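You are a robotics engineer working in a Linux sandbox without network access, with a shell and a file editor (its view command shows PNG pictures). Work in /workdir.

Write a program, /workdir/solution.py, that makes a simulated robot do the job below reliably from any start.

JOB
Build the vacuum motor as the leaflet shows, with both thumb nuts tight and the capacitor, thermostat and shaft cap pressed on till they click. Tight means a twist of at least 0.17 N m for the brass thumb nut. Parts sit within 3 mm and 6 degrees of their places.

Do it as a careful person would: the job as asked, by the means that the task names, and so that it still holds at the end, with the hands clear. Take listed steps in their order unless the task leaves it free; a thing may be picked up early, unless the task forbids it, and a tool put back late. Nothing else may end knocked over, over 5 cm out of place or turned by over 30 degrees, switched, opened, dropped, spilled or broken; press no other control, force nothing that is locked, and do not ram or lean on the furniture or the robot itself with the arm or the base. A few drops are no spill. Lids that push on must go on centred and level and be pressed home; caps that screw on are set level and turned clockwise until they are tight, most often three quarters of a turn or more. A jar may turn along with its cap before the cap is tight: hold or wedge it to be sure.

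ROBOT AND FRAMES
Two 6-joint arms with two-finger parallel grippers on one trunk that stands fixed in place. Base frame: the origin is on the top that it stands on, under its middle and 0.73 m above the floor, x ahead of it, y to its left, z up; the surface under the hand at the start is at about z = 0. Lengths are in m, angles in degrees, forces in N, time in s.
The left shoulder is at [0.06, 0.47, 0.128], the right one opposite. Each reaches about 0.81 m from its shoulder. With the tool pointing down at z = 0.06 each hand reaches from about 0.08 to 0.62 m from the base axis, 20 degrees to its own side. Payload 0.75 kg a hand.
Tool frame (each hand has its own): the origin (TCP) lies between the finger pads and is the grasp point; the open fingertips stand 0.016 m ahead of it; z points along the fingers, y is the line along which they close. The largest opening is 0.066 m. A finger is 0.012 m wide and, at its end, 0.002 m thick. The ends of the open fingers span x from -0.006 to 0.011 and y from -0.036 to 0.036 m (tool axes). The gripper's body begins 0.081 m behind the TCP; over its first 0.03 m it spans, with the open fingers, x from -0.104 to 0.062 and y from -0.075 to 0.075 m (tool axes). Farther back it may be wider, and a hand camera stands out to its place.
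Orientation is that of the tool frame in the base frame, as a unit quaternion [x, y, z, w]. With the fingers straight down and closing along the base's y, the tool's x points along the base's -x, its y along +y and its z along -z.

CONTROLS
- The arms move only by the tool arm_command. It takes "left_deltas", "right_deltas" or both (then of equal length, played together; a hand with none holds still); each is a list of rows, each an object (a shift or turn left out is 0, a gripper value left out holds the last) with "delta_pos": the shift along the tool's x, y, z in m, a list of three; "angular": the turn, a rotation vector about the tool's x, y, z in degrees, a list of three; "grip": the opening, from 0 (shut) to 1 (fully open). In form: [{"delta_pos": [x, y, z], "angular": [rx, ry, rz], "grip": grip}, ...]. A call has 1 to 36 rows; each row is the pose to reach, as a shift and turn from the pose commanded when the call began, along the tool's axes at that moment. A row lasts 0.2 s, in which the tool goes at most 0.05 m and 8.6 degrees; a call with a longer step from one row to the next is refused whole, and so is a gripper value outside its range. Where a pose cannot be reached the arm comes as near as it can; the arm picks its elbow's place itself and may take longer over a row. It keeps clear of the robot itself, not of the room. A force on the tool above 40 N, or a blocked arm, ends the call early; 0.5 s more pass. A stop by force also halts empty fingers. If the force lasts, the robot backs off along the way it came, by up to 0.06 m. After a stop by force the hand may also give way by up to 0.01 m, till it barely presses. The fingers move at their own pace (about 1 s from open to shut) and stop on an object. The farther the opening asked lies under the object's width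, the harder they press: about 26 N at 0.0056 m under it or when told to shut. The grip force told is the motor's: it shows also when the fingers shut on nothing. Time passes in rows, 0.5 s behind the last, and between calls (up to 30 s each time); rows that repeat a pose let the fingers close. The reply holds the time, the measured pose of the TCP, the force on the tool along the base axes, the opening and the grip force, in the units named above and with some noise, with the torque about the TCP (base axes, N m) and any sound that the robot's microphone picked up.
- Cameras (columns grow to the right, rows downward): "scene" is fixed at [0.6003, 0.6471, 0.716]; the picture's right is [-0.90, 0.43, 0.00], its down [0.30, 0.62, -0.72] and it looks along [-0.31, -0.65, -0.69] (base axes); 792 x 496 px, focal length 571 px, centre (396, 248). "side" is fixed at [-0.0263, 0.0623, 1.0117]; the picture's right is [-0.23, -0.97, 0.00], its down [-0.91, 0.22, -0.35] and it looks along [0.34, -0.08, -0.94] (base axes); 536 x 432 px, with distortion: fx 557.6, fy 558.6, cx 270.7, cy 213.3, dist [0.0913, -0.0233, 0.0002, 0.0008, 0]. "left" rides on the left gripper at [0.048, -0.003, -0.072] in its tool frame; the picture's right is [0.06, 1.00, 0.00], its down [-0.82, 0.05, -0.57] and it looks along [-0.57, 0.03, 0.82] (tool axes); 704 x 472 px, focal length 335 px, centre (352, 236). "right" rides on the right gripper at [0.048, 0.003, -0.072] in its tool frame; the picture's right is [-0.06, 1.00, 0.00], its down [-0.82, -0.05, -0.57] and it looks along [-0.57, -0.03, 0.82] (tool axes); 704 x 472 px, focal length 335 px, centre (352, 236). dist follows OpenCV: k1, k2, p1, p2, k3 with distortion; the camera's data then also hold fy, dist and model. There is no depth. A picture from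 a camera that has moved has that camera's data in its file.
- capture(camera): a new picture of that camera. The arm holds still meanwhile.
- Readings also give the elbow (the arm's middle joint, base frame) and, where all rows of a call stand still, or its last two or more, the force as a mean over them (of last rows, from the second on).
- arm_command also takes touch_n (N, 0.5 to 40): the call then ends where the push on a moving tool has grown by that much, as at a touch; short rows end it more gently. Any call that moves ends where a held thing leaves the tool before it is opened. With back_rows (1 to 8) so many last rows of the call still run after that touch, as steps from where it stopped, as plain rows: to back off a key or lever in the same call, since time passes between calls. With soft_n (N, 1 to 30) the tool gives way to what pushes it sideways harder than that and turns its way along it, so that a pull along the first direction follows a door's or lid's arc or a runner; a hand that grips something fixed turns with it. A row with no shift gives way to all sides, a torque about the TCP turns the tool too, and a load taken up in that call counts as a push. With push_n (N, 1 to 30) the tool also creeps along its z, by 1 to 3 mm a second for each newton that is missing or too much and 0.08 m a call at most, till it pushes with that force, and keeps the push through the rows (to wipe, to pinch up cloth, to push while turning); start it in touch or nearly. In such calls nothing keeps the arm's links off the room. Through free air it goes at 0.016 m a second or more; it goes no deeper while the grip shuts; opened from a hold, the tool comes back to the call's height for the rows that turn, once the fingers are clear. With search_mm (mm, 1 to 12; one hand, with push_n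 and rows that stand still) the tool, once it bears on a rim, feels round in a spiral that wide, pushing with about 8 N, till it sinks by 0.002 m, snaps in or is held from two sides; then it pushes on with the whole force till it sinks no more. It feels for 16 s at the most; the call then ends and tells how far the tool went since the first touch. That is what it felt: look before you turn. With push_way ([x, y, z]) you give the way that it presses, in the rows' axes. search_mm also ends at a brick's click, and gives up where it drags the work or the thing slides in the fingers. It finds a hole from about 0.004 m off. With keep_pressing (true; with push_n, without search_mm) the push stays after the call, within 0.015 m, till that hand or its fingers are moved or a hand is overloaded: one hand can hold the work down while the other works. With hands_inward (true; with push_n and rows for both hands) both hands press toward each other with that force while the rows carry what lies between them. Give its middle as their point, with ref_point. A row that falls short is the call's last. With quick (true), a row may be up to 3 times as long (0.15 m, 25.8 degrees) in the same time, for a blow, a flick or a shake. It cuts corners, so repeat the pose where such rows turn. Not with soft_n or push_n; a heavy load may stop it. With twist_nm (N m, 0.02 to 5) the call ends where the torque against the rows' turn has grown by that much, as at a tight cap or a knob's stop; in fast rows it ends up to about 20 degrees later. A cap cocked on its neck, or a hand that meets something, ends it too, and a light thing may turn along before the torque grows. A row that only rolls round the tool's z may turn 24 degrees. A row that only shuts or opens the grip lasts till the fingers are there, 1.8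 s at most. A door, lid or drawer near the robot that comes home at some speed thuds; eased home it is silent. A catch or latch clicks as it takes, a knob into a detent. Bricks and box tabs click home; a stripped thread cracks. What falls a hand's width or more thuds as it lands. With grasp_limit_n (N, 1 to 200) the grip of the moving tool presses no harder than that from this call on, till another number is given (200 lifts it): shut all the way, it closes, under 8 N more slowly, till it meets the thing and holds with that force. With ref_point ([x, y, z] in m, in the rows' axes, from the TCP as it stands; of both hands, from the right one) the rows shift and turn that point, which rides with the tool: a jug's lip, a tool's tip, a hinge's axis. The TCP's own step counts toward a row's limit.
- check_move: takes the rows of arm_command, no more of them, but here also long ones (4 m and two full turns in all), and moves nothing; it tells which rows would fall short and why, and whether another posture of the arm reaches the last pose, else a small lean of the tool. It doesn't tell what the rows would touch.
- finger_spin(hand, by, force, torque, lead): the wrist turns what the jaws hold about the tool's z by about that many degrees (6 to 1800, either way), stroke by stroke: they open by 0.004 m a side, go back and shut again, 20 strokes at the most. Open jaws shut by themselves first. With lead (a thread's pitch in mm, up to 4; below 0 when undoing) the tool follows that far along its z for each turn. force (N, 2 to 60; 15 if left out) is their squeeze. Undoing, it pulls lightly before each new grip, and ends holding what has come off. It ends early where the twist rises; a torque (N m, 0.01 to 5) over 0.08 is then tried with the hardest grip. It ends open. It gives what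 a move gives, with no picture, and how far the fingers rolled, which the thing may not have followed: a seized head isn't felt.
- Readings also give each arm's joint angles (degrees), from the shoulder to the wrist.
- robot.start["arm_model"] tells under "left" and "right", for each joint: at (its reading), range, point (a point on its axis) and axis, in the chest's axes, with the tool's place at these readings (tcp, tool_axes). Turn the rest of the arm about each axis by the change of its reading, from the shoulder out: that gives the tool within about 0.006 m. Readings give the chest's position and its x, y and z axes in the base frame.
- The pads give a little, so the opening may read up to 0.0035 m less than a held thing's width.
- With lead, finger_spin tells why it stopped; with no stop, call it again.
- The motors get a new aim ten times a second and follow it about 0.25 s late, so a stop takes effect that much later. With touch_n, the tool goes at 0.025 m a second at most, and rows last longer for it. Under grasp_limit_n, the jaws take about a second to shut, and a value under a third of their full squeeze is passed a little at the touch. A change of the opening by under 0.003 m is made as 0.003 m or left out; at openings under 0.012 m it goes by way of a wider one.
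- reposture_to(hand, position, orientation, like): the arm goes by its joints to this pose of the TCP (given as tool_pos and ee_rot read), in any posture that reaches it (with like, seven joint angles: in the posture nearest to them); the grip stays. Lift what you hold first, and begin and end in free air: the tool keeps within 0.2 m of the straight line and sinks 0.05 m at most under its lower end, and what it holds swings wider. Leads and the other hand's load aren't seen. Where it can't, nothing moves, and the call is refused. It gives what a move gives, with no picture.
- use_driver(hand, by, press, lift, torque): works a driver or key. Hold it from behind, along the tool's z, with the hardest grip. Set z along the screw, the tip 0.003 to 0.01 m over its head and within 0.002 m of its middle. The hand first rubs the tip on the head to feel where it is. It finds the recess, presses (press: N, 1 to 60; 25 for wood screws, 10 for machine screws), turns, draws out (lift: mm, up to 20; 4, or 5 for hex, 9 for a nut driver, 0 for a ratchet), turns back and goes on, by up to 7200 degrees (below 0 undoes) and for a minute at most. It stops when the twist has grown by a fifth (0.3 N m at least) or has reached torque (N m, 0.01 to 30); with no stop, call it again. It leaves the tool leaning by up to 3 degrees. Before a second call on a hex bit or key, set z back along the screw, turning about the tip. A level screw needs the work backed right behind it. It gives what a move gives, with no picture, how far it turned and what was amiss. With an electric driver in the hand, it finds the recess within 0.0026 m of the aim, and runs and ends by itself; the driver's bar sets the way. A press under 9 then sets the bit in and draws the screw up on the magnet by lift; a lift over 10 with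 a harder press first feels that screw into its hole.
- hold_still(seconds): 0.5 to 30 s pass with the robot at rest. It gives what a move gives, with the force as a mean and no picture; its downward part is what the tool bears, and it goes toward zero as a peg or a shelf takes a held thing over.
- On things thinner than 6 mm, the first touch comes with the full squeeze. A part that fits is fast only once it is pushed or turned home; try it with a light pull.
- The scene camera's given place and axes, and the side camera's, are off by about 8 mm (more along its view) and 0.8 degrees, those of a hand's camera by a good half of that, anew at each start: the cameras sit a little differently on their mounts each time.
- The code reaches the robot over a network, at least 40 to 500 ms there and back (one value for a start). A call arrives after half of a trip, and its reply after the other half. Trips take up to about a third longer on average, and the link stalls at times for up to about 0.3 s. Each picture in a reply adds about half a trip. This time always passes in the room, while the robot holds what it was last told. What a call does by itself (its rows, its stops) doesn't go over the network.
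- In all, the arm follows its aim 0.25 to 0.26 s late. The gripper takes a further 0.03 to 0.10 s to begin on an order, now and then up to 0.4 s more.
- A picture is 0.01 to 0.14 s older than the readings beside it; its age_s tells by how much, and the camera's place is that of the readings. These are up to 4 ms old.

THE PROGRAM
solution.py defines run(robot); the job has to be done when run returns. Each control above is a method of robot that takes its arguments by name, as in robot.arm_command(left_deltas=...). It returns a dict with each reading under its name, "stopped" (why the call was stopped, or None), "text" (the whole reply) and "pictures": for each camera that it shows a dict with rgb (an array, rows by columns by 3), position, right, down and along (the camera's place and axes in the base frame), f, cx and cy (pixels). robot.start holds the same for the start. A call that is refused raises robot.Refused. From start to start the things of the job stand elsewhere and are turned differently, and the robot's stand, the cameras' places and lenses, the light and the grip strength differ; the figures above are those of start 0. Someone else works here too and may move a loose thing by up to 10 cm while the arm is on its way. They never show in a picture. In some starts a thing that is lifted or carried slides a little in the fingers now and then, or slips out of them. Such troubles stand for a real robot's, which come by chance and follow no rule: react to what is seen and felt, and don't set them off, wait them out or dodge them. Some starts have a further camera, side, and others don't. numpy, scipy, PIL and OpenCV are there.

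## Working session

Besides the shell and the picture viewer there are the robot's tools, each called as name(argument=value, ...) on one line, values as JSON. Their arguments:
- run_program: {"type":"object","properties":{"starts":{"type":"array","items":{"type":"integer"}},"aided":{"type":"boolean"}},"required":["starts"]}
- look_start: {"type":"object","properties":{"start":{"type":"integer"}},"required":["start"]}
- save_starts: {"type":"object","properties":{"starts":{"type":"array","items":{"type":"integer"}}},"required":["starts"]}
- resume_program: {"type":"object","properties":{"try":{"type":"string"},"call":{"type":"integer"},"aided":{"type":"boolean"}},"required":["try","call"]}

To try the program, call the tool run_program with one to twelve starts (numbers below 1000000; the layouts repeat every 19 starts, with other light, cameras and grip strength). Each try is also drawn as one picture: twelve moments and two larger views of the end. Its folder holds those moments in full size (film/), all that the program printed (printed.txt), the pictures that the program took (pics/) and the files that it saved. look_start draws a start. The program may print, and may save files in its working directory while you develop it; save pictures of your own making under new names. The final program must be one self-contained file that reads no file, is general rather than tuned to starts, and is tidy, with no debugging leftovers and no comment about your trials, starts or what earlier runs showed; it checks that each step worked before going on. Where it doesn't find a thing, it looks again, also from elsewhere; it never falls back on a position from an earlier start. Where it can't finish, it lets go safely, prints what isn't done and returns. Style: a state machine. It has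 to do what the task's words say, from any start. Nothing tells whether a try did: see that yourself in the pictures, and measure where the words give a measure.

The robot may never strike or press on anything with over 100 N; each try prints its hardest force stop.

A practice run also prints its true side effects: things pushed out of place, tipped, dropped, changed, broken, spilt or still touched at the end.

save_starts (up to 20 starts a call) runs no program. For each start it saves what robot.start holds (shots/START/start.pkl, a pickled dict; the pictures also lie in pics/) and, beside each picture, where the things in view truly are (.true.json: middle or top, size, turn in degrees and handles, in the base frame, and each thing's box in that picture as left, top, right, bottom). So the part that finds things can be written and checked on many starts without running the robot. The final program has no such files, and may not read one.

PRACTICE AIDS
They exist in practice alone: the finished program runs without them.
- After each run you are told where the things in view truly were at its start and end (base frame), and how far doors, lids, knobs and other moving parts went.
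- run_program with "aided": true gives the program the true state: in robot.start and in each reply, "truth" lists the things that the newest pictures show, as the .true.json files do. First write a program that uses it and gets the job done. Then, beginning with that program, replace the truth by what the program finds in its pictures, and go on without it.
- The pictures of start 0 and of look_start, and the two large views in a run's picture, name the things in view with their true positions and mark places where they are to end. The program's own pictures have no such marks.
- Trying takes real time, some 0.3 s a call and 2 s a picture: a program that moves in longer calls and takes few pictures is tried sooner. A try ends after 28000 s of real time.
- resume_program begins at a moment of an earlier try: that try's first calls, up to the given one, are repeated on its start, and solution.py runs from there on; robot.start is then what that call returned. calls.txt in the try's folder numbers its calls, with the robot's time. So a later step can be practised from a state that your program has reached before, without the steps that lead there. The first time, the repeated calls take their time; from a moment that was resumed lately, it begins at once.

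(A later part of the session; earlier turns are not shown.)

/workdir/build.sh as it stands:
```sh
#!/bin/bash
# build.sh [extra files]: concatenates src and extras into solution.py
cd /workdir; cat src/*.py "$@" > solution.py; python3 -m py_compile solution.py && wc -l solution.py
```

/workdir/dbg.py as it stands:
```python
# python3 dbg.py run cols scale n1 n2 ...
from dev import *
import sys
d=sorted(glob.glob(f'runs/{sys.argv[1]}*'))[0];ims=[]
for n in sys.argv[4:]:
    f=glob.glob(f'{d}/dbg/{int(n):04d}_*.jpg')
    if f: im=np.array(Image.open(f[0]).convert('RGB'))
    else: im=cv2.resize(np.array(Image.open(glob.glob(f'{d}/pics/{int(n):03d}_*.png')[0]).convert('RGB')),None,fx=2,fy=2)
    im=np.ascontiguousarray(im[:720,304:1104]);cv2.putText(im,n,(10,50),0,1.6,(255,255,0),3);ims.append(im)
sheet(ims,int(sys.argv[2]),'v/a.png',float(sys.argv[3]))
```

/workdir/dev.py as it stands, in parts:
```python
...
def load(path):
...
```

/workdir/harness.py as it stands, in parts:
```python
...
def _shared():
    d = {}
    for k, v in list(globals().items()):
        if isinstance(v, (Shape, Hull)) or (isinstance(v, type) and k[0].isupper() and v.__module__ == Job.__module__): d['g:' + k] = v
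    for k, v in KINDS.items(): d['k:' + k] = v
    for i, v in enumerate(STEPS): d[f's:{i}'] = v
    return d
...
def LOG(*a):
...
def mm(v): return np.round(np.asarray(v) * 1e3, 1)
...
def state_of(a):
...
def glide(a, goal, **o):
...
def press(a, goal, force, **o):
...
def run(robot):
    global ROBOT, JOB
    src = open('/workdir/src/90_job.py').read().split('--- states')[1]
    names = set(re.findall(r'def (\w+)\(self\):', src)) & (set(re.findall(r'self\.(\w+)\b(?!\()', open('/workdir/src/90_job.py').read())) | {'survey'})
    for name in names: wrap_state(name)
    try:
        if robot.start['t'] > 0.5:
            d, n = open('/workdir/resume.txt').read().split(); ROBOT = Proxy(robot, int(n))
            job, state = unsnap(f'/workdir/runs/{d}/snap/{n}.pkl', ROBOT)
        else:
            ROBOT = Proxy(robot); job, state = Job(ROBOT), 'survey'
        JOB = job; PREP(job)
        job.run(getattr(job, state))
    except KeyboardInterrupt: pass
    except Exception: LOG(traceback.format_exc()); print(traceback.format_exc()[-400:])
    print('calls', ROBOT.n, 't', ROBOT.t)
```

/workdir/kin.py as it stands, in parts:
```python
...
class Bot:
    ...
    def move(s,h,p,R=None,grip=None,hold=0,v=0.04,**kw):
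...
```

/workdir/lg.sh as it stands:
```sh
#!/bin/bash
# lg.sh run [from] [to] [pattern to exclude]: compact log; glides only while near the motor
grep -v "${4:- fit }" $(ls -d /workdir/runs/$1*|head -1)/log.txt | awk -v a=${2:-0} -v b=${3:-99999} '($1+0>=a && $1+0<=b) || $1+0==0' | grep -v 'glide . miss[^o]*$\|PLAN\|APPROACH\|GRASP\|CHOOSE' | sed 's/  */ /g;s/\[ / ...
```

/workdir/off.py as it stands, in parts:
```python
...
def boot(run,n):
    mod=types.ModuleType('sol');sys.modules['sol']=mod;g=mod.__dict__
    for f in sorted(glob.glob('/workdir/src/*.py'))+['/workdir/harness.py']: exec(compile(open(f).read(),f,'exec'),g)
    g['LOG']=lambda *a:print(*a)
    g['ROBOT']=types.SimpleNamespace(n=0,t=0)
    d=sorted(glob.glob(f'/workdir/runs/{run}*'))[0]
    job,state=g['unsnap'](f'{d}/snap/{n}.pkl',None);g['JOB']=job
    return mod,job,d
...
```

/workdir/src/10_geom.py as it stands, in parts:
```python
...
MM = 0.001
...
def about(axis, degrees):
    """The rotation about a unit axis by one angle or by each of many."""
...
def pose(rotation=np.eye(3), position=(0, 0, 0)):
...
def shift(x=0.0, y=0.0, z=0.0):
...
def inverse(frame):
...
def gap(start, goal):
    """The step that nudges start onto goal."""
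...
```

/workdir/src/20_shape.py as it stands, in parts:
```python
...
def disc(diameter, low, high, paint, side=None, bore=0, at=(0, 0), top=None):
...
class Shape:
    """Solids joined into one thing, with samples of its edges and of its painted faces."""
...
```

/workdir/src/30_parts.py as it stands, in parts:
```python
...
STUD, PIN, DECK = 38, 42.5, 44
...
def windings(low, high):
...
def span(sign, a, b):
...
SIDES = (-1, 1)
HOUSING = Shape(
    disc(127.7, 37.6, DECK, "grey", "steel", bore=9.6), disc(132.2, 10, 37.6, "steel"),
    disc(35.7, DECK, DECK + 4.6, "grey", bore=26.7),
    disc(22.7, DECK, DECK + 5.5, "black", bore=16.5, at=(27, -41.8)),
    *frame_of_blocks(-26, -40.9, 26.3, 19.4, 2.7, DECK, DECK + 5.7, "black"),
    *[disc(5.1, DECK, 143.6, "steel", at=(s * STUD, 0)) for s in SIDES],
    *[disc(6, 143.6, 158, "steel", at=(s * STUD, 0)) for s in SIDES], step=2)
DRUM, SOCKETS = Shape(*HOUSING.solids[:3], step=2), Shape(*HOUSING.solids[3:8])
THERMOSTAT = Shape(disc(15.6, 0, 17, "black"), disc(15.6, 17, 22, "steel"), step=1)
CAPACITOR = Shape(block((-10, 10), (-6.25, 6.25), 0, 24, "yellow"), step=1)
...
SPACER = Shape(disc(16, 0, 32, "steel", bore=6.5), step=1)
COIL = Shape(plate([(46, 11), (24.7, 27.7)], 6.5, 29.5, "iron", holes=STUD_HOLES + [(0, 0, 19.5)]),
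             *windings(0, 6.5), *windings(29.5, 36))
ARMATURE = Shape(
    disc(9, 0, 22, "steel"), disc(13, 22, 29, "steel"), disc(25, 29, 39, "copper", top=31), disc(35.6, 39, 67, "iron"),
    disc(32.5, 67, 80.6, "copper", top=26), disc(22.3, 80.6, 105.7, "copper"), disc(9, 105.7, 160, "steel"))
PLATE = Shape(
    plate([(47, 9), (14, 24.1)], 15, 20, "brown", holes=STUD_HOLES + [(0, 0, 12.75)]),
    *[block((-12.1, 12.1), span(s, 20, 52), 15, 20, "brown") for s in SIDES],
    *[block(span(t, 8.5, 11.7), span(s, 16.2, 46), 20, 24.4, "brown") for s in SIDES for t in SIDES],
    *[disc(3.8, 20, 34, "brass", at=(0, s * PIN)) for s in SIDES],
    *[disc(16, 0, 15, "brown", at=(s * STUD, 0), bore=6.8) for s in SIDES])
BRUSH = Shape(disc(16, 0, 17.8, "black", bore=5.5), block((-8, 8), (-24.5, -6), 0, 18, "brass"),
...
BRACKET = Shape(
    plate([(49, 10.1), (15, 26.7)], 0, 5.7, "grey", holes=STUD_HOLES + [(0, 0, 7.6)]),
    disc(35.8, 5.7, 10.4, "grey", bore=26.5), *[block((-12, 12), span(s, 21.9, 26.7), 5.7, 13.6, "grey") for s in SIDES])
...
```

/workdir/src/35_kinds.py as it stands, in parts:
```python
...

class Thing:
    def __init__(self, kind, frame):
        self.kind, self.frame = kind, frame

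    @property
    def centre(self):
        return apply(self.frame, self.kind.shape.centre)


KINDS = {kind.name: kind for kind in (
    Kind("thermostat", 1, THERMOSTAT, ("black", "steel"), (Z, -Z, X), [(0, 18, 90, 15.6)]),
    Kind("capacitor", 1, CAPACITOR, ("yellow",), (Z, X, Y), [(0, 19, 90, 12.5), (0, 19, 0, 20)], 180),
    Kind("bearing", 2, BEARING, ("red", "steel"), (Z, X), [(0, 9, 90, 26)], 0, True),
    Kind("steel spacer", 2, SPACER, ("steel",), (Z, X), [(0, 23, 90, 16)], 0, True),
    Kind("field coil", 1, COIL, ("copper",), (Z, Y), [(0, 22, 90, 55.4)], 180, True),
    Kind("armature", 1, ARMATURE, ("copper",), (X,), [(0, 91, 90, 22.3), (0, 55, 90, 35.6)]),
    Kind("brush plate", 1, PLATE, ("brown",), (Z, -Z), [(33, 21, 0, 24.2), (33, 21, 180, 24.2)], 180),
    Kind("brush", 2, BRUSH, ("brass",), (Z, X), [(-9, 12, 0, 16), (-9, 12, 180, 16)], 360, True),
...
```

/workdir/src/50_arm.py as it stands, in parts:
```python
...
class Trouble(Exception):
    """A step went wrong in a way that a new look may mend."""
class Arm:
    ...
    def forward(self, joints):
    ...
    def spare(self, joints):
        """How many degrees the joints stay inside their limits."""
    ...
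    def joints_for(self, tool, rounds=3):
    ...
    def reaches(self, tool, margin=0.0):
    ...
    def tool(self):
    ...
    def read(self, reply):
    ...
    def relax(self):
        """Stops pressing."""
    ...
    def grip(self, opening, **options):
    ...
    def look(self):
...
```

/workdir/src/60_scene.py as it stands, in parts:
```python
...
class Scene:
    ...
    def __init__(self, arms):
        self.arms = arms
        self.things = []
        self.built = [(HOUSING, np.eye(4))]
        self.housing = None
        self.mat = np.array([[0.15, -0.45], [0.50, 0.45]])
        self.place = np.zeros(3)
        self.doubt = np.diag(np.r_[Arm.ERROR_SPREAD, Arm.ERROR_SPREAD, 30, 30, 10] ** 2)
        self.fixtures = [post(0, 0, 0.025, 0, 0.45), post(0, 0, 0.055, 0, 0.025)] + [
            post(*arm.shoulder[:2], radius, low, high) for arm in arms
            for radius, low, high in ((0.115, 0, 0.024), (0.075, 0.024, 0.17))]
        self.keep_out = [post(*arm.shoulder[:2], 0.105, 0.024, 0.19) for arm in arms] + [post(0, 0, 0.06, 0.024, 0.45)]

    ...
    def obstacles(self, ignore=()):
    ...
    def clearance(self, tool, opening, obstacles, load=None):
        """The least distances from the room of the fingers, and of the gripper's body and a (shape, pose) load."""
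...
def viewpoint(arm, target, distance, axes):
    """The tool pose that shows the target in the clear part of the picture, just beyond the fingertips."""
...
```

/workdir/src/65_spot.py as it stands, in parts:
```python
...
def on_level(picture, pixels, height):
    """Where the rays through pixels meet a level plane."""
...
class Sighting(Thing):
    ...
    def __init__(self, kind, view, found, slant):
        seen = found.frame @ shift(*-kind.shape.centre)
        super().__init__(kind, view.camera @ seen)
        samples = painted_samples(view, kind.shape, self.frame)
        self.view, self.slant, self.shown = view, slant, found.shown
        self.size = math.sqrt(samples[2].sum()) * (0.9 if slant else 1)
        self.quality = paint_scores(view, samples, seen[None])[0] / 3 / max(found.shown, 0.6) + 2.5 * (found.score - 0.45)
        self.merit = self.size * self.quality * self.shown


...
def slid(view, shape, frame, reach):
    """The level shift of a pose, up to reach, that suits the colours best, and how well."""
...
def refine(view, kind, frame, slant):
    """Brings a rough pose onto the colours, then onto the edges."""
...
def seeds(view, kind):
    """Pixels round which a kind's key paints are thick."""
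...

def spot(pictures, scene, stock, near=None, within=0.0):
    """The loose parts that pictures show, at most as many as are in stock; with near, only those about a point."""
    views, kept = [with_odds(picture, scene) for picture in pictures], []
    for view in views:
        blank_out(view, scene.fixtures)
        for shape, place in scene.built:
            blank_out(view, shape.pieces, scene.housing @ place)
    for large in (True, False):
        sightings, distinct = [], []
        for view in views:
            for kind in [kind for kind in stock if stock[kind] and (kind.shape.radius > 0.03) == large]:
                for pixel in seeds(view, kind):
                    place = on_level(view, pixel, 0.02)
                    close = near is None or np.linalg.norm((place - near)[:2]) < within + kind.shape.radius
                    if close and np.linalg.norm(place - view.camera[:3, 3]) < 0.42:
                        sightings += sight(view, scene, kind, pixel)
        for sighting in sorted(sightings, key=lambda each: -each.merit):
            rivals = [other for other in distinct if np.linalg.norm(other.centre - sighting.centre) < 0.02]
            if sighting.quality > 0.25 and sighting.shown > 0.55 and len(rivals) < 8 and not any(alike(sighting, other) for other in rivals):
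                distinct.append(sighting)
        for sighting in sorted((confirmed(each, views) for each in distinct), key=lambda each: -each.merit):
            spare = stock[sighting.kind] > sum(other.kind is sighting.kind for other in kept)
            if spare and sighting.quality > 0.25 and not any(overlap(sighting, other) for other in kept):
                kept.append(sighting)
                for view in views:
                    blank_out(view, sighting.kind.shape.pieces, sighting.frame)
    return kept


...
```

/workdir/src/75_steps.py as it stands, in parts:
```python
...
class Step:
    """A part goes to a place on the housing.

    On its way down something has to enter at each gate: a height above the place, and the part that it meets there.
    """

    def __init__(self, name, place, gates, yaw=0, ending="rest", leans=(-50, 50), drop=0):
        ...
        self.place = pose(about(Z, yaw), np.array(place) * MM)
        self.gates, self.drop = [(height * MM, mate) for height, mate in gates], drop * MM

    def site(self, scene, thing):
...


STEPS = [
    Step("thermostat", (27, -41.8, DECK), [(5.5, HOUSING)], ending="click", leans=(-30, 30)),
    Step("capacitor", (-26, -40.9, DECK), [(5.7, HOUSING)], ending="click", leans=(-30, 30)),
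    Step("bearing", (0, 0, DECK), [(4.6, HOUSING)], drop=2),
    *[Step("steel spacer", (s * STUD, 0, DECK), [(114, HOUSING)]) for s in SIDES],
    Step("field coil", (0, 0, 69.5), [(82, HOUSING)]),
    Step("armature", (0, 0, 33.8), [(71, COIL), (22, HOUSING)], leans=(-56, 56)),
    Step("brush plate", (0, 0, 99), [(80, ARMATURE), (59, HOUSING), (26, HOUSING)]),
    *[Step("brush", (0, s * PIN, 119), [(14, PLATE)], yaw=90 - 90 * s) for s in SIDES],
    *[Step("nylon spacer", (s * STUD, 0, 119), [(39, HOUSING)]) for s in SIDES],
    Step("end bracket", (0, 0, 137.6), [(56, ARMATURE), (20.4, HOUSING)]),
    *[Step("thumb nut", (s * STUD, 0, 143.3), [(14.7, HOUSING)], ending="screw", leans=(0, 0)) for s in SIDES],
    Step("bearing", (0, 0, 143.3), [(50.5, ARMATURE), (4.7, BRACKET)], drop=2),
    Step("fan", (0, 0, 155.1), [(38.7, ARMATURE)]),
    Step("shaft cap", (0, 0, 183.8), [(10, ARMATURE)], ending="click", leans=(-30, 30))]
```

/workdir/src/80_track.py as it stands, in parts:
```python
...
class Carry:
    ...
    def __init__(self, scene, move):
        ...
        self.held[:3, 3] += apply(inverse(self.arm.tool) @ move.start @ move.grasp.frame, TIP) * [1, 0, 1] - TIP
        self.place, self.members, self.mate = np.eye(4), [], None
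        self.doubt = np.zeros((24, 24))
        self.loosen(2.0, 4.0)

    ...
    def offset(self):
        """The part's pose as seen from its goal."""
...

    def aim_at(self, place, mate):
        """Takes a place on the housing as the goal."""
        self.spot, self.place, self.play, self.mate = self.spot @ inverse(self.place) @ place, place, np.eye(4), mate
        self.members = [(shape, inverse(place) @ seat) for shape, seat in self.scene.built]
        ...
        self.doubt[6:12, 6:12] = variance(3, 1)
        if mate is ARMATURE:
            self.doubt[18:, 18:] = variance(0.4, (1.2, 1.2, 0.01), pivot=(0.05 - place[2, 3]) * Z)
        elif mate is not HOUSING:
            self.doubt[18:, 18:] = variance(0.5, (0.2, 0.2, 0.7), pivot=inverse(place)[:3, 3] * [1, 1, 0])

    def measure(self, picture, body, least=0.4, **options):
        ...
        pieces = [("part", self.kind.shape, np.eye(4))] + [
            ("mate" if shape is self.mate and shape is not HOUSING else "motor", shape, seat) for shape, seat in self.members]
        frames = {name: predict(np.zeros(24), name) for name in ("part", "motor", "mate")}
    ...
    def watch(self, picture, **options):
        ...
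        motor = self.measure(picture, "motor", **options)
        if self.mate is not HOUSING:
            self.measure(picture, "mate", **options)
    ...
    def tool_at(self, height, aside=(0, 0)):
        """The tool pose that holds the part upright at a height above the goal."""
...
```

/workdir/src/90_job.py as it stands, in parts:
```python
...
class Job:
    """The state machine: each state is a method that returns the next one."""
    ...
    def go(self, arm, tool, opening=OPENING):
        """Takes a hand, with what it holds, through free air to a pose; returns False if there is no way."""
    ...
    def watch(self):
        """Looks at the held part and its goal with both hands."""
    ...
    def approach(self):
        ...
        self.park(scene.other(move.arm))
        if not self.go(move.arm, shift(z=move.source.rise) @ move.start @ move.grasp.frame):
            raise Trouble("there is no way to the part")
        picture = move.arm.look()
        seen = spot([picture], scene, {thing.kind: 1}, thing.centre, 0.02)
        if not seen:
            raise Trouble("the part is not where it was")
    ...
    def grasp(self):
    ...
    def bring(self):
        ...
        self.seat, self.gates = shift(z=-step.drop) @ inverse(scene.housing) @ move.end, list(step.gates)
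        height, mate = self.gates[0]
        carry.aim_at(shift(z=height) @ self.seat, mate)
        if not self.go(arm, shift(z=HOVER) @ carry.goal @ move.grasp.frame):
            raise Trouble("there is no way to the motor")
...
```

```bash
cd /workdir && python3 - <<'E'
def sub(p,*pairs):
    s=open(p).read()
    for a,b in pairs:
        assert s.count(a)==1,(p,a,s.count(a))
        s=s.replace(a,b)
    open(p,'w').write(s)
open('ed.py','w').write('''def sub(p,*pairs):
    s=open(p).read()
    for a,b in pairs:
        assert s.count(a)==1,(p,a,s.count(a))
        s=s.replace(a,b)
    open(p,'w').write(s)
''')
sub('src/30_parts.py',
('''DECK + 5.7, "black"),
    *[disc(5.1, DECK, 143.6, "steel", at=(s * STUD, 0)) for s in SIDES],
    *[disc(6, 143.6, 158, "steel", at=(s * STUD, 0)) for s in SIDES], step=2)
DRUM, SOCKETS = Shape(*HOUSING.solids[:3], step=2), Shape(*HOUSING.solids[3:8])
''','''DECK + 5.7, "black"), step=2)
DRUM, SOCKETS = Shape(*HOUSING.solids[:3], step=2), Shape(*HOUSING.solids[3:])
RODS = [Shape(disc(5.1, DECK, 143.6, "steel", at=(s * STUD, 0)), disc(6, 143.6, 158, "steel", at=(s * STUD, 0))) for s in SIDES]
'''),
('6.5, 29.5, "iron"','7, 29, "iron"'),('windings(0, 6.5), *windings(29.5, 36)','windings(0, 7), *windings(29, 36)'),
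('(14, 24.1)], 15, 20,','(14, 24.1)], 17, 22,'),('span(s, 20, 52), 15, 20,','span(s, 20, 52), 17, 22,'),('46), 20, 24.4,','46), 22, 26.2,'),
('disc(3.8, 20, 34,','disc(3.8, 22, 33,'),('disc(16, 0, 15, "brown"','disc(16, 0, 17, "brown"'))
sub('src/35_kinds.py',('[(33, 21, 0, 24.2), (33, 21, 180, 24.2)]','[(33, 23, 0, 24.2), (33, 23, 180, 24.2)]'))
sub('src/60_scene.py',('self.built = [(HOUSING, np.eye(4))]','self.built = [(shape, np.eye(4)) for shape in [HOUSING] + RODS]'))
s=open('src/75_steps.py').read()
s=s[:s.index('STEPS = [')]+'''STEPS = [
    Step("thermostat", (27, -41.8, DECK), [(5.5, [])], ending="click", leans=(-30, 30)),
    Step("capacitor", (-26, -40.9, DECK), [(5.7, [])], ending="click", leans=(-30, 30)),
    Step("bearing", (0, 0, DECK), [(4.6, [])], drop=2),
    *[Step("steel spacer", (s * STUD, 0, DECK), [(114, [rod])]) for s, rod in zip(SIDES, RODS)],
    Step("field coil", (0, 0, 69), [(82, RODS)]),
    Step("armature", (0, 0, 32), [(73, [COIL]), (24, [])], leans=(-56, 56)),
    Step("brush plate", (0, 0, 98.2), [(77, [ARMATURE]), (60, RODS), (22.5, [])]),
    *[Step("brush", (0, s * PIN, 120.4), [(11.5, [PLATE])], yaw=90 - 90 * s) for s in SIDES],
    *[Step("nylon spacer", (s * STUD, 0, 120.4), [(37.6, [rod])]) for s, rod in zip(SIDES, RODS)],
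    Step("end bracket", (0, 0, 139.4), [(52.6, [ARMATURE]), (18.6, RODS)]),
    *[Step("thumb nut", (s * STUD, 0, 145.2), [(12.8, [rod])], ending="screw", leans=(0, 0)) for s, rod in zip(SIDES, RODS)],
    Step("bearing", (0, 0, 145.2), [(46.8, [ARMATURE]), (4.7, [BRACKET])], drop=2),
    Step("fan", (0, 0, 157), [(35, [ARMATURE])]),
    Step("shaft cap", (0, 0, 182), [(10, [ARMATURE])], ending="click", leans=(-30, 30))]
'''
s=s.replace("and the part that it meets there.","and the members that it meets there.").replace("[(height * MM, mate) for height, mate in gates]","[(height * MM, mates) for height, mates in gates]")
open('src/75_steps.py','w').write(s)
sub('src/80_track.py',
('self.place, self.members, self.mate = np.eye(4), [], None','self.place, self.members, self.mates = np.eye(4), [], []'),
('def aim_at(self, place, mate):','def aim_at(self, place, mates):'),
('self.play, self.mate = self.spot @ inverse(self.place) @ place, place, np.eye(4), mate','self.play, self.mates = self.spot @ inverse(self.place) @ place, place, np.eye(4), mates'),
('if mate is ARMATURE:','if ARMATURE in mates:'),('elif mate is not HOUSING:','elif mates:'),
('if shape is self.mate and shape is not HOUSING else','if shape in self.mates else'),
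('if self.mate is not HOUSING:','if self.mates:'))
sub('src/65_spot.py',
('''def spot(pictures, scene, stock, near=None, within=0.0):
    """The loose parts that pictures show, at most as many as are in stock; with near, only those about a point."""''',
'''def spot(pictures, scene, stock, known=None):
    """The loose parts that pictures show, at most as many as are in stock; or only what lies where a known thing lay."""'''),
('''                for pixel in seeds(view, kind):
                    place = on_level(view, pixel, 0.02)
                    close = near is None or np.linalg.norm((place - near)[:2]) < within + kind.shape.radius
''','''                if known:
                    sightings.append(refine(view, kind, slid(view, kind.shape, known.frame, 0.007)[1], known.slant))
                for pixel in seeds(view, kind):
                    place = on_level(view, pixel, 0.02)
                    close = not known or np.linalg.norm((place - known.centre)[:2]) < 0.02 + kind.shape.radius
'''))
sub('src/35_kinds.py',('''class Thing:
    def __init__(self, kind, frame):
        self.kind, self.frame = kind, frame
''','''class Thing:
    """A loose part; slant tells by how many degrees it is propped up on the mat's edge."""

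    def __init__(self, kind, frame, slant=0):
        self.kind, self.frame, self.slant = kind, frame, slant
'''))
sub('src/65_spot.py',('super().__init__(kind, view.camera @ seen)','super().__init__(kind, view.camera @ seen, slant)'),('self.view, self.slant, self.shown = view, slant, found.shown','self.view, self.shown = view, found.shown'))
sub('src/90_job.py',
('''        if not self.go(move.arm, shift(z=move.source.rise) @ move.start @ move.grasp.frame):
            raise Trouble("there is no way to the part")
        picture = move.arm.look()
        seen = spot([picture], scene, {thing.kind: 1}, thing.centre, 0.02)
''','''        over = shift(z=move.source.rise) @ move.start @ move.grasp.frame
        view = viewpoint(move.arm, thing.centre, 0.15 + thing.kind.shape.radius, over[:3, :3])
        pictures = [move.arm.look()] if move.arm.reaches(view) and self.go(move.arm, view) else []
        if not self.go(move.arm, over):
            raise Trouble("there is no way to the part")
        picture = move.arm.look()
        seen = spot(pictures + [picture], scene, {thing.kind: 1}, thing)
'''),
('''height, mate = self.gates[0]
        carry.aim_at(shift(z=height) @ self.seat, mate)
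        if not''','''height, mates = self.gates[0]
        carry.aim_at(shift(z=height) @ self.seat, mates)
        if not'''),
('''height, mate = self.gates[0]
        carry.aim_at(shift(z=height) @ self.seat, mate)
        self.watch()''','''height, mates = self.gates[0]
        carry.aim_at(shift(z=height) @ self.seat, mates)
        self.watch()'''))
sub('harness.py',("    for k, v in KINDS.items()","    for i, v in enumerate(RODS): d[f'r:{i}'] = v\n    for k, v in KINDS.items()"))
E
cat > exp.py <<'E'
def STOP(job,name): return name=='screw'
def PREP(job):
    sc=job.scene
    if sc.built[1][0] is not RODS[0]:
        for (s,f),st in zip(sc.built[1:],STEPS): f[2,3]=st.place[2,3]
        sc.built[1:1]=[(r,np.eye(4)) for r in RODS]
    for t in sc.things:
        if not hasattr(t,'slant'): t.slant=0
E
./build.sh harness.py exp.py; echo "024_start2 495" > resume.txt
```

```text
2006 solution.py
```

resume_program(try="024_start2", call=495)

```text
start 2: the program ran to its end; ended at 1181 s after 57 calls; force stops 0; side effects: mo nut is still touched; picture: runs/025_start2/film.png
truly, at the start (base frame, m): motor housing middle [0.318, 0.085, 0.092], turned -90.0 degrees; ball bearing middle [0.28, 0.214, 0.018], turned -18.0 degrees; ball bearing middle [0.374, -0.283, 0.018], turned 163.0 degrees; long steel spacer middle [0.175, 0.339, 0.016], turned -57.0 degrees; short nylon spacer middle [0.258, -0.179, 0.022], turned 114.0 degrees; long steel spacer middle [0.233, 0.31, 0.028], turned 87.0 degrees; short nylon spacer middle [0.398, -0.225, 0.022], turned 7.0 degrees; field coil middle [0.365, 0.412, 0.03], turned -96.0 degrees; armature middle [0.359, -0.046, 0.031], turned -71.0 degrees; brush plate middle [0.458, 0.3, 0.029],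 turned -90.0 degrees; carbon brush middle [0.345, 0.279, 0.021], turned -30.0 degrees; carbon brush middle [0.428, -0.134, 0.021], turned -139.0 degrees; end bracket middle [0.471, 0.138, 0.019], turned -107.0 degrees; cooling fan middle [0.331, -0.159, 0.024], turned 30.0 degrees; brass thumb nut middle [0.225, -0.065, 0.023], turned -51.0 degrees; brass thumb nut middle [0.484, -0.182, 0.023], turned 90.0 degrees
truly, at the end (base frame, m): motor housing middle [0.317, 0.087, 0.092], turned -91.0 degrees; ball bearing middle [0.317, 0.087, 0.062], turned 162.0 degrees; ball bearing middle [0.374, -0.283, 0.018], turned 163.0 degrees; long steel spacer middle [0.317, 0.048, 0.072], turned 51.0 degrees; short nylon spacer middle [0.318, 0.125, 0.143], turned 130.0 degrees; long steel spacer middle [0.318, 0.125, 0.072], turned 75.0 degrees; short nylon spacer middle [0.317, 0.049, 0.143], turned 45.0 degrees; field coil middle [0.317, 0.087, 0.099], turned -91.0 degrees; armature middle [0.318, 0.087, 0.124], turned 136.0 degrees; brush plate middle [0.317, 0.087, 0.127], turned -90.0 degrees; carbon brush middle [0.285, 0.087, 0.142], turned 89.0 degrees; carbon brush middle [0.35, 0.088, 0.142], turned -91.0 degrees; end bracket middle [0.318, 0.086, 0.159], turned -90.0 degrees; cooling fan middle [0.331, -0.159, 0.024], turned 30.0 degrees; brass thumb nut middle [0.318, 0.125, 0.179], turned -44.0 degrees; brass thumb nut middle [0.484, -0.182, 0.023], turned 90.0 degrees
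calls 552 t 1180.6
```

```bash
cd /workdir && ./lg.sh 025 | head -70; ls runs/025_start2/dbg | tr '\n' ' '; N=$(ls runs/025_start2/dbg | tail -6 | cut -c1-4); python3 dbg.py 025 3 0.6 $N
```

```text
495 0s move left lean 10 (0, 9, 90, 53.4) cost 1.9 goal
500 1072s seen end bracket q1.78 at [470.3 137.6 19.7] was [470.1 137.8 19.6] tilt 0
507 1086s BRING end bracket cpu4
510 1100s INSERT end bracket cpu4
512 1100s WATCH [-2. 0.5 16.1] [-0.6 -0.8 -1.6] play [1.6 -0.7 -0.] [0.3 0.6 0.] held [-0.4 -0. 0.5] [-0.2 -0.3 -0.4]
513 1104s off [-0.2 -1.2 11.] [-0.3 -0.4 0.3] F[5.5, -7.1, 3.9] w53.2 
515 1104s WATCH [0.8 -0.9 11.1] [-0.2 -0.4 0.2] play [1.7 -0.7 0.] [0.3 0.7 0.] held [-0.4 -0. 0.6] [-0.2 -0.2 -0.4]
516 1108s off [-0. 0.3 4.7] [-0.3 -0.8 -0.3] F[6.0, -9.3, 2.6] w53.2 
517 1110s off [0.3 -0. -6.9] [-0.3 -0.5 0.3] F[7.0, -10.4, 2.3] w53.2 
517 1110s INSERT end bracket cpu7
519 1110s WATCH [3.3 -0.1 27.4] [0. 0.1 0.4] play [-0.2 -0.2 -0.] [-0. 0. -0.2] held [-0.4 -0. 0.6] [-0.2 -0.2 -0.4]
520 1115s off [-0.2 0.3 6.5] [-0.1 0.1 0.1] F[7.2, -10.3, 1.2] w53.2 
522 1115s WATCH [0.6 0.7 7.1] [-0.1 0.1 0.1] play [-0.2 -0.2 -0.] [-0. 0. -0.2] held [-0.5 -0. 0.5] [-0.3 -0.3 -0.3]
523 1120s off [-0.4 0.3 5.7] [0.1 0. -0.1] F[7.8, -9.3, 2.7] w53.2 
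524 1122s off [0.1 0.6 -3.7] [-0. -0.1 0.2] F[0.9, 0.0, 3.3] w53.2 
524 1122s LOWER end bracket cpu10
525 1124s off [0.5 0.4 -17.5] [-0.1 -0.1 0.2] F[1.4, -2.6, 10.7] w53.2 
526 1125s RELEASE end bracket cpu10
530 1129s move left lean 0 (0, 17, 90, 22) cost 1.4 goal
535 1141s seen thumb nut q1.44 at [226.9 -67. 20.5] was [226.8 -66.7 21.3] tilt 1
542 1154s BRING thumb nut cpu13
545 1169s INSERT thumb nut cpu13
547 1169s WATCH [0.1 -1.2 19.] [0.1 2.2 0.2] play [-0.1 -0.1 -0.] [-0. -0. 0.1] held [-0.6 0. 1.6] [-0.2 1.9 0.]
548 1174s off [0.3 1.5 9.8] [-0.1 0.2 0.3] F[9.4, -12.7, 3.1] w20.4 
550 1174s WATCH [0.1 1.6 11.4] [-0.3 0.4 0.4] play [-0. -0.1 -0.1] [-0. -0. 0.1] held [-1. 0. 2.2] [-0.3 2.3 0.]
551 1179s off [0. -0.2 4.6] [-0. -0.2 0.6] F[7.1, -11.5, 3.3] w20.4 
552 1181s off [0. 0.8 -2.2] [0.1 -0.2 0.5] F[0.0, 0.6, 2.0] w20.4 
552 1181s LOWER thumb nut cpu16
552 1181s SCREW thumb nut cpu16
0500_left.jpg 0507_left.jpg 0511_left.jpg 0512_right.jpg 0514_left.jpg 0515_right.jpg 0518_left.jpg 0519_right.jpg 0521_left.jpg 0522_right.jpg 0535_left.jpg 0542_left.jpg 0546_left.jpg 0547_right.jpg 0549_left.jpg 0550_right.jpg 
```

View /workdir/v/a.png

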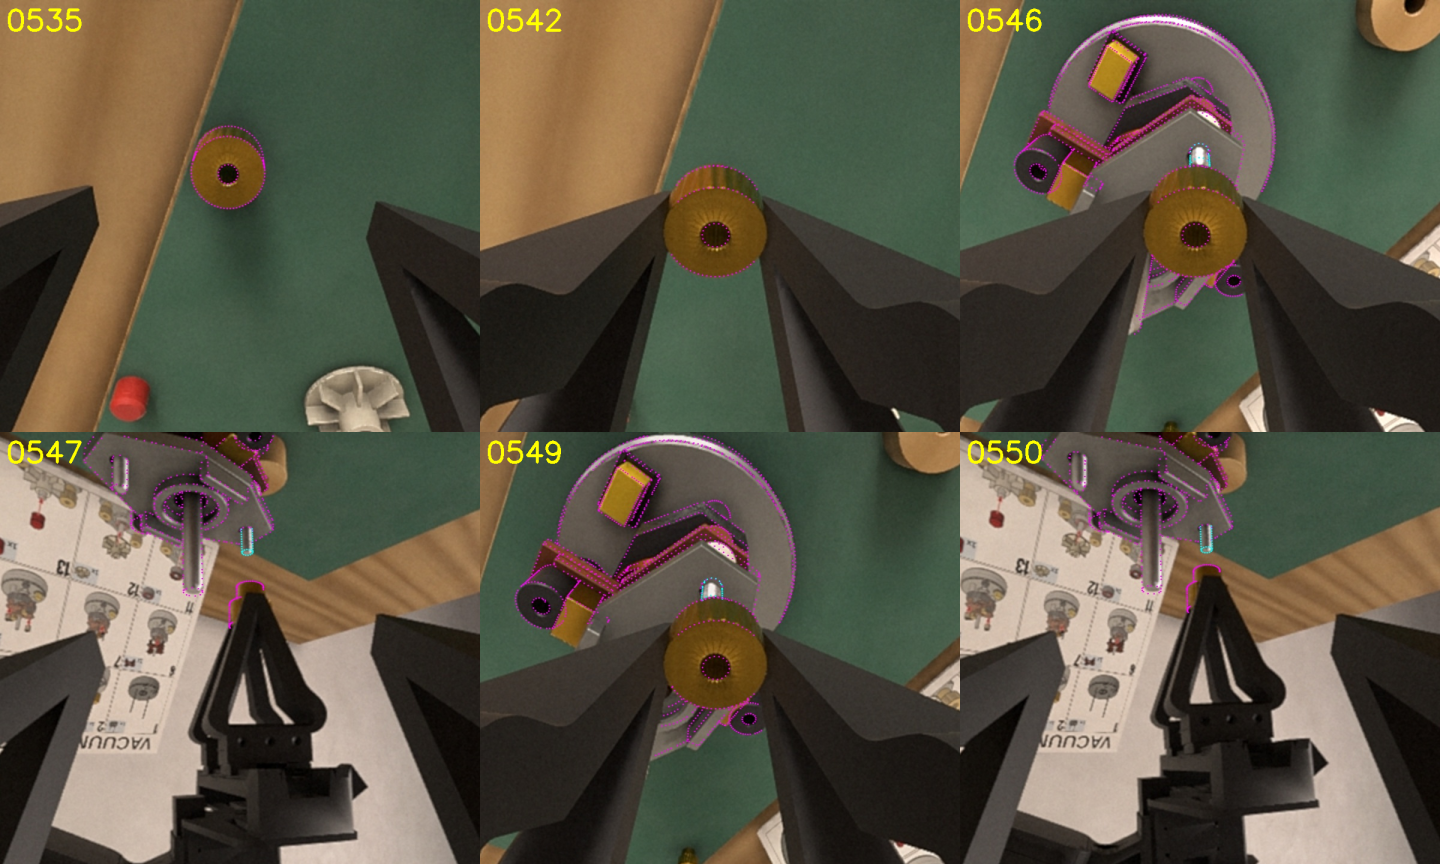

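```bash
cd /workdir && cat > exp.py <<'E'
def screw(self):
    carry, arm, scene = self.carry, self.carry.arm, self.scene
    aside = carry.offset[:2, 3]
    arm.glide(carry.tool_at(-0.007, aside), pace=0.003, free=False)
    arm.press(carry.tool_at(carry.offset[2,3], aside), 6)
    arm.relax(); LOG('relaxed', state_of(arm))
    obst = scene.obstacles()
    axis = carry.goal
    def turned(tool, a, dz=0): return axis @ pose(about(Z, -a), (0,0,dz)) @ inverse(axis) @ tool
    base = arm.tool
    LOG('joints', arm.joints)
    for a in range(-120,121,15): LOG(a, mm(scene.clearance(turned(base,a,-0.008), 0.029, obst)), arm.spare(arm.joints_for(turned(base,a))).round())
    for stroke in range(5):
        for a in ((20,40) if stroke==0 else (-13,13,40)):
            arm.glide(turned(base,a), free=False)
            LOG('    turn',a)
        arm.relax()
        base = shift(z=arm.tool[2,3]-base[2,3]) @ base
        arm.grip(0.029); LOG('open', state_of(arm))
        arm.glide(turned(base,-40), free=False)
        arm.grip(0); LOG('shut', state_of(arm))
        self.watch()
    return None
Job.screw=screw
E
./build.sh harness.py exp.py; echo "025_start2 552" > resume.txt
```

```text
2022 solution.py
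```

resume_program(try="025_start2", call=552)

```text
start 2: the program ran to its end; ended at 1273 s after 47 calls; force stops 0; side effects: none; picture: runs/026_start2/film.png
truly, at the start (base frame, m): motor housing middle [0.318, 0.085, 0.092], turned -90.0 degrees; ball bearing middle [0.28, 0.214, 0.018], turned -18.0 degrees; ball bearing middle [0.374, -0.283, 0.018], turned 163.0 degrees; long steel spacer middle [0.175, 0.339, 0.016], turned -57.0 degrees; short nylon spacer middle [0.258, -0.179, 0.022], turned 114.0 degrees; long steel spacer middle [0.233, 0.31, 0.028], turned 87.0 degrees; short nylon spacer middle [0.398, -0.225, 0.022], turned 7.0 degrees; field coil middle [0.365, 0.412, 0.03], turned -96.0 degrees; armature middle [0.359, -0.046, 0.031], turned -71.0 degrees; brush plate middle [0.458, 0.3, 0.029], turned -90.0 degrees; carbon brush middle [0.345, 0.279, 0.021], turned -30.0 degrees; carbon brush middle [0.428, -0.134, 0.021], turned -139.0 degrees; end bracket middle [0.471, 0.138, 0.019], turned -107.0 degrees; cooling fan middle [0.331, -0.159, 0.024], turned 30.0 degrees; brass thumb nut middle [0.225, -0.065, 0.023], turned -51.0 degrees; brass thumb nut middle [0.484, -0.182, 0.023], turned 90.0 degrees
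truly, at the end (base frame, m): motor housing middle [0.318, 0.087, 0.092], turned -91.0 degrees; ball bearing middle [0.318, 0.086, 0.062], turned 162.0 degrees; ball bearing middle [0.374, -0.283, 0.018], turned 163.0 degrees; long steel spacer middle [0.317, 0.048, 0.072], turned 51.0 degrees; short nylon spacer middle [0.318, 0.125, 0.143], turned 130.0 degrees; long steel spacer middle [0.319, 0.125, 0.072], turned 75.0 degrees; short nylon spacer middle [0.317, 0.049, 0.143], turned 45.0 degrees; field coil middle [0.317, 0.087, 0.099], turned -91.0 degrees; armature middle [0.318, 0.086, 0.124], turned 136.0 degrees; brush plate middle [0.318, 0.087, 0.127], turned -90.0 degrees; carbon brush middle [0.286, 0.087, 0.142], turned 89.0 degrees; carbon brush middle [0.35, 0.087, 0.142], turned -91.0 degrees; end bracket middle [0.318, 0.086, 0.159], turned -90.0 degrees; cooling fan middle [0.331, -0.159, 0.024], turned 30.0 degrees; brass thumb nut middle [0.318, 0.125, 0.174], turned 36.0 degrees; brass thumb nut middle [0.484, -0.182, 0.023], turned 90.0 degrees
calls 599 t 1270.4
```

```bash
cd /workdir && grep -v ' fit \|turn ' runs/026_start2/log.txt | sed 's/  */ /g;s/\[ /[/g;s/ \]/]/g;s/glide . miss.* off /off /;s/ play.*held/ held/' | cut -c1-150
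```

```text
552 0s LOWER thumb nut cpu2
552 0s SCREW thumb nut cpu2
553 1182s off [0.7 0.2 -4.8] [-0. -0.2 0.4] F[0.8, -0.9, 3.7] M[0.25, 0.02, 0.0] w20.4 
554 1184s press 6 off [0.1 0.1 -5.2] [0. -0. 0.4] F[-1.6, 3.0, -0.6] M[-0.07, -0.21, 0.02] w20.4 
555 1186s relaxed off [0.4 0.1 -4.6] [0. -0. 0.2] F[-1.7, 1.8, -3.8] M[-0.09, -0.11, -0.04] w20.4 
555 1186s joints [-54.5 14.1 78.9 3.1 84.8 5.]
555 1186s -120 [7.5 40.] 32.0
555 1186s -105 [2.6 40.] 32.0
555 1186s -90 [-3.7 40.] 33.0
555 1186s -75 [-2.4 40.] 34.0
555 1186s -60 [-1. 40.] 35.0
555 1186s -45 [-1.8 40.] 35.0
555 1186s -30 [-3.2 40.] 36.0
555 1186s -15 [3.7 40.] 36.0
555 1186s 0 [8.1 40.] 36.0
555 1186s 15 [8.1 40.] 36.0
555 1186s 30 [8.1 40.] 36.0
555 1186s 45 [8.1 40.] 36.0
555 1186s 60 [8.1 40.] 35.0
555 1186s 75 [5. 40.] 34.0
555 1186s 90 [-1.5 40.] 34.0
555 1186s 105 [-1.7 40.] 33.0
555 1186s 120 [-0.6 40.] 32.0
556 1188s off [0.4 -0.5 -3.1] [0.1 -0.1 -20.1] F[1.7, -4.0, 0.7] M[0.25, 0.12, 0.03] w20.4 
557 1190s off [0.2 -0.3 -2.9] [-0. -0.2 -40.1] F[0.2, -0.6, 1.0] M[0.01, -0.14, 0.0] w20.4 
559 1192s open off [-0.5 -0.3 -2.8] [-0. 0. -40.1] F[-1.3, 2.2, -4.1] M[-0.21, -0.08, 0.02] w29.4 
560 1197s off [0.3 1. 0.2] [-0. -0.3 39.9] F[-4.8, 6.4, -3.1] M[-0.16, -0.01, -0.02] w29.4 
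561 1198s shut off [0.5 0.5 0.4] [0.3 -0.4 40.1] F[-4.9, 6.8, 0.0] M[-0.29, -0.02, -0.02] w20.6 
563 1198s WATCH [0.9 0.5 0.3] [0.1 -0.3 40.1] held [-1. 0. 2.2] [-0.3 2.3 0.]
564 1204s off [0.5 0.2 0.2] [-0.1 -0.4 12.9] F[2.9, -5.0, 5.4] M[0.29, -0.05, 0.05] w20.6 
565 1206s off [0.1 0.2 0.] [-0.1 -0.3 -13.1] F[0.0, 0.8, 3.5] M[0.14, -0.16, -0.01] w20.6 
566 1208s off [0.1 0. -0.1] [0.1 -0.3 -40.] F[-1.0, 2.1, 2.4] M[0.0, -0.1, 0.04] w20.6 
568 1211s open off [-0.2 -0. 0.1] [0.1 -0.3 -40.2] F[-0.3, 1.5, -3.7] M[-0.22, -0.16, 0.0] w28.8 
569 1215s off [0.4 0.9 3.] [0.1 -0.3 39.9] F[-3.4, 4.7, -0.8] M[0.12, -0.05, -0.01] w28.8 
570 1216s shut off [0.8 0.5 3.] [-0.1 -0.3 39.9] F[-3.0, 3.2, 0.3] M[0.06, -0.1, -0.02] w20.6 
572 1216s WATCH [0.9 0.5 2.9] [-0.1 -0.3 39.8] held [-1. 0. 2.2] [-0.3 2.3 0.]
573 1222s off [0.6 0.2 2.7] [0. -0.3 12.9] F[3.8, -6.1, 7.9] M[0.25, 0.17, 0.1] w20.6 
574 1224s off [0.3 -0.1 2.8] [-0. -0.2 -12.8] F[-2.2, 5.5, -0.4] M[-0.24, -0.02, 0.02] w20.6 
575 1226s off [0.1 0. 2.7] [0.1 -0.2 -40.1] F[-1.9, 2.2, 1.3] M[-0.04, -0.16, 0.03] w20.6 
577 1229s open off [0. -0.1 2.9] [0.1 -0.2 -40.2] F[-1.8, 2.7, -3.6] M[-0.17, -0.14, -0.01] w28.8 
578 1233s off [0.5 1.1 6.] [0. -0.2 39.9] F[-5.0, 5.6, -1.9] M[0.03, -0.04, -0.02] w28.8 
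579 1234s shut off [0.7 0.5 6.] [0.2 -0.2 40.1] F[-2.2, 3.4, -0.1] M[0.15, 0.02, 0.01] w20.4 
581 1234s WATCH [0.8 0.5 6.] [0.1 -0.2 40.1] held [-1. 0. 2.2] [-0.3 2.3 0.]
582 1240s off [0.6 0.2 5.4] [-0.2 -0.2 13.] F[1.9, -2.7, 3.6] M[0.2, -0.02, 0.0] w20.4 
583 1242s off [0.3 0. 5.5] [-0. -0.2 -12.8] F[0.4, -2.2, 3.4] M[0.22, -0.01, 0.06] w20.4 
584 1244s off [0.3 -0. 5.3] [0.1 -0.2 -39.7] F[-4.9, 5.0, 0.2] M[-0.2, -0.09, 0.01] w20.4 
586 1246s open off [0.4 -0.1 5.4] [0.1 -0.2 -39.9] F[-0.6, 1.3, -1.7] M[-0.05, -0.03, -0.02] w29.2 
587 1251s off [0.1 0.8 8.6] [0.1 -0.2 40.] F[-5.0, 6.9, -1.6] M[-0.05, 0.1, 0.0] w29.2 
588 1252s shut off [0.3 0.8 8.7] [0.1 -0.2 40.] F[-2.9, 4.3, -0.3] M[0.13, -0.02, 0.02] w0.0 
590 1252s WATCH [0.6 0.8 8.8] [-0. -0.2 40.] held [-1. 0. 2.2] [-0.3 2.3 0.]
591 1257s off [1.5 -1.4 6.8] [-0.2 -0.4 12.8] F[7.2, -9.5, 8.2] M[0.22, 0.09, -0.01] w0.0 
592 1260s off [0.2 -0.1 6.7] [-0.1 -0. -13.1] F[-0.9, 0.6, -1.9] M[-0.13, -0.23, 0.0] w0.0 
593 1262s off [0.1 -1. 8.8] [-0.1 -0.3 -40.5] F[-1.2, 1.7, 0.2] M[0.14, 0.01, -0.02] w0.0 
595 1264s open off [-0.2 -1.1 9.1] [-0. -0.1 -40.8] F[-2.6, 4.0, -4.7] M[-0.22, -0.16, 0.02] w29.0 
596 1269s off [0.4 0.5 11.7] [0.1 -0.2 40.1] F[-6.4, 9.2, -5.1] M[-0.26, -0.08, -0.03] w29.0 
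597 1270s shut off [0.7 0.5 11.7] [0.1 -0.2 40.1] F[-1.9, 3.3, -0.7] M[0.23, 0.06, 0.05] w0.0 
599 1270s WATCH [0.9 0.5 12.2] [0. -0.2 40.1] held [-1. 0. 2.2] [-0.3 2.3 0.]
```

```bash
cd /workdir && cat > t28.py <<'E'
from off import *
m,job,d=boot('025',552)
def sends(run):
    out=[]
    with open(sorted(glob.glob(f'runs/{run}*'))[0]+'/sends.pkl','rb') as f:
        while True:
            try: out.append(pickle.load(f))
            except EOFError: return out
def jac(a,q): return np.array([m.gap(a.forward(q),a.forward(q+0.01*e)) for e in np.eye(6)])/np.radians(0.01)
if __name__=='__main__':
  for n,name,q0,a0,aims,q,sag,F,M,t,ok in sends(sys.argv[1]):
    if int(sys.argv[2])<=n<=int(sys.argv[3]):
        a=job.arms[name=='right'];tau=jac(a,q)@np.r_[F,M];dq=q-q0
        print(n,name[0],''.join('+' if x>.05 else '-' if x<-.05 else '0' for x in dq),'tau',np.round(tau,2).tolist(),'rest',np.round(aims[-1]-q+np.degrees(tau/a.STIFFNESS),2).tolist())
E
python3 t28.py 026 552 580;python3 t28.py 023 299 326
```

```text
553 l 0++--+ tau [0.04, -1.33, -1.18, 0.19, -0.05, 0.02] rest [0.51, -1.45, 0.04, -0.49, -0.49, 0.27]
554 l 00+++0 tau [0.25, -0.12, 0.73, 0.21, 0.5, -0.02] rest [0.65, -1.23, -0.13, -0.49, 0.54, 0.02]
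555 l 00-0++ tau [-0.16, 1.38, 1.56, -0.07, 0.38, 0.03] rest [0.18, -1.52, -0.1, -0.77, 0.21, 0.04]
556 l +---++ tau [-0.42, 0.23, -0.85, -0.13, -0.58, -0.02] rest [0.11, -1.55, -0.73, -1.04, -0.41, 0.07]
557 l +0--++ tau [-0.09, -0.47, -0.51, 0.09, -0.2, 0.0] rest [0.32, -1.33, -0.74, -0.58, 0.06, 0.05]
558 l 00-++- tau [0.22, 1.15, 1.51, 0.06, 0.48, -0.0] rest [0.57, -1.58, -0.22, -0.7, 0.15, 0.11]
559 l 000000 tau [0.14, 1.41, 1.58, -0.03, 0.31, -0.03] rest [0.48, -1.51, -0.19, -0.83, 0.01, -0.06]
560 l -+-++- tau [0.01, 0.69, 2.49, -0.18, 1.48, 0.01] rest [0.19, -0.81, -0.3, -0.81, 1.23, -0.4]
561 l -+-++- tau [0.08, -0.81, 1.51, -0.18, 1.42, -0.01] rest [0.49, -1.21, -0.4, -1.13, 1.12, -0.11]
564 l +-+--+ tau [-0.26, -1.78, -2.67, 0.17, -0.98, -0.03] rest [0.19, -1.85, -0.49, -0.54, -1.02, -0.1]
565 l +0+-0+ tau [0.2, -1.55, -0.92, 0.33, 0.12, 0.02] rest [0.5, -1.46, -0.51, -0.25, -0.03, 0.13]
566 l ++--++ tau [0.24, -1.26, -0.31, 0.18, 0.38, -0.04] rest [0.55, -1.21, -0.66, -0.58, 0.45, -0.12]
567 l 00000+ tau [0.58, 1.41, 0.78, 0.25, -0.13, -0.03] rest [0.86, -1.47, -0.44, -0.35, -0.05, -0.26]
568 l 000000 tau [0.29, 1.25, 1.16, 0.11, 0.03, -0.01] rest [0.59, -1.46, -0.39, -0.54, 0.06, -0.12]
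569 l -+-++- tau [0.06, 0.02, 1.52, 0.08, 1.23, 0.02] rest [0.35, -0.98, -0.45, -0.62, 1.03, -0.23]
570 l 0+--00 tau [-0.21, -0.44, 0.8, -0.0, 0.85, 0.02] rest [0.07, -1.14, -0.51, -0.57, 0.71, -0.25]
573 l +-+--+ tau [-0.18, -2.66, -3.62, 0.02, -1.19, -0.08] rest [0.25, -2.17, -0.63, -0.83, -1.21, -0.41]
574 l +00-0+ tau [0.69, -0.43, 1.12, 0.15, 0.95, -0.03] rest [1.05, -1.35, 0.03, -0.61, 0.52, 0.1]
575 l +00-++ tau [-0.06, -0.89, 0.08, 0.06, 0.44, -0.03] rest [0.31, -1.19, -0.49, -0.73, 0.45, -0.18]
576 l 00000+ tau [-0.13, 2.23, 2.17, 0.01, 0.26, 0.04] rest [0.22, -1.3, -0.13, -0.66, 0.23, 0.31]
577 l 000000 tau [0.06, 1.13, 1.56, 0.02, 0.45, 0.0] rest [0.39, -1.53, -0.24, -0.65, 0.35, 0.05]
578 l -+-++- tau [-0.27, 0.29, 2.1, -0.15, 1.5, 0.02] rest [-0.01, -1.01, -0.16, -0.85, 1.09, -0.33]
579 l -0-++- tau [0.15, -0.11, 0.99, 0.1, 0.94, 0.0] rest [0.52, -1.15, -0.32, -0.68, 0.61, -0.06]
299 l -+++-- tau [0.06, -1.47, -1.69, 0.25, -0.1, -0.07] rest [-0.07, -1.23, -0.42, 0.38, -0.36, -0.9]
302 r 00++-- tau [-0.41, 2.36, -2.57, -0.06, -2.5, -0.07] rest [-0.62, -2.21, -0.92, 0.73, -2.32, -1.15]
305 r 00++-- tau [0.07, 0.35, -1.41, -0.01, -0.97, -0.08] rest [-0.23, -1.47, -0.52, 0.92, -1.29, -1.09]
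306 r -0++-- tau [-0.25, 0.37, -0.92, -0.05, -0.62, -0.04] rest [-0.3, -1.2, -0.54, 0.24, -1.08, -0.24]
307 r 0+--++ tau [0.37, 4.69, 5.71, -0.35, 2.61, 0.02] rest [0.54, -0.39, -0.16, -0.34, 1.8, 0.25]
308 r 00++-- tau [0.03, 1.15, -1.44, -0.01, -1.23, -0.09] rest [0.2, -1.44, -0.92, 0.27, -1.07, -0.7]
309 r 0-++-- tau [-0.26, -0.19, -1.54, -0.06, -0.9, -0.09] rest [-0.14, -1.31, -0.93, 0.46, -0.85, -0.84]
310 r 0+--++ tau [0.51, 3.88, 5.0, -0.23, 2.37, 0.04] rest [0.62, -0.78, -0.09, -0.12, 1.48, 0.57]
311 r --++-- tau [0.42, -0.4, -1.04, 0.04, -0.48, -0.09] rest [0.17, -1.3, -0.13, 0.67, -1.25, -1.04]
312 r 0+++-- tau [0.17, -0.83, -0.91, -0.0, -0.23, -0.09] rest [0.13, -1.11, -0.48, 0.62, -0.58, -1.19]
313 r 0+--++ tau [-0.21, 3.62, 5.06, -0.4, 2.4, 0.06] rest [0.09, -0.36, -0.56, -0.72, 1.94, 0.98]
316 r +++0-0 tau [-0.29, -0.11, -0.98, -0.02, -0.52, -0.04] rest [-0.01, -1.25, -0.28, 0.05, -1.07, -0.02]
317 r +0++-- tau [-0.24, 0.11, -0.69, -0.08, -0.37, -0.04] rest [-0.02, -1.1, -0.32, 0.48, -0.87, -0.94]
320 r 0+++-- tau [-0.09, -0.38, -0.67, 0.06, -0.19, 0.01] rest [0.13, -1.2, -0.1, 0.41, -1.0, -0.22]
323 r ++++-- tau [-0.06, -0.21, -0.46, -0.1, -0.09, -0.09] rest [0.07, -0.96, -0.45, 0.08, -0.49, -0.77]
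324 r -+++-- tau [0.29, 0.27, 0.66, 0.16, 0.49, 0.11] rest [-0.07, -0.85, -0.15, 0.41, -0.01, 0.61]
325 r ++++-- tau [0.11, -2.65, -2.75, 0.14, -0.8, -0.05] rest [-0.03, -1.32, -0.97, 0.31, -0.54, -0.6]
326 r -00++- tau [0.68, 1.93, 2.49, -0.01, 1.19, 0.06] rest [0.66, -1.13, -0.26, -0.13, 0.52, 0.53]
```

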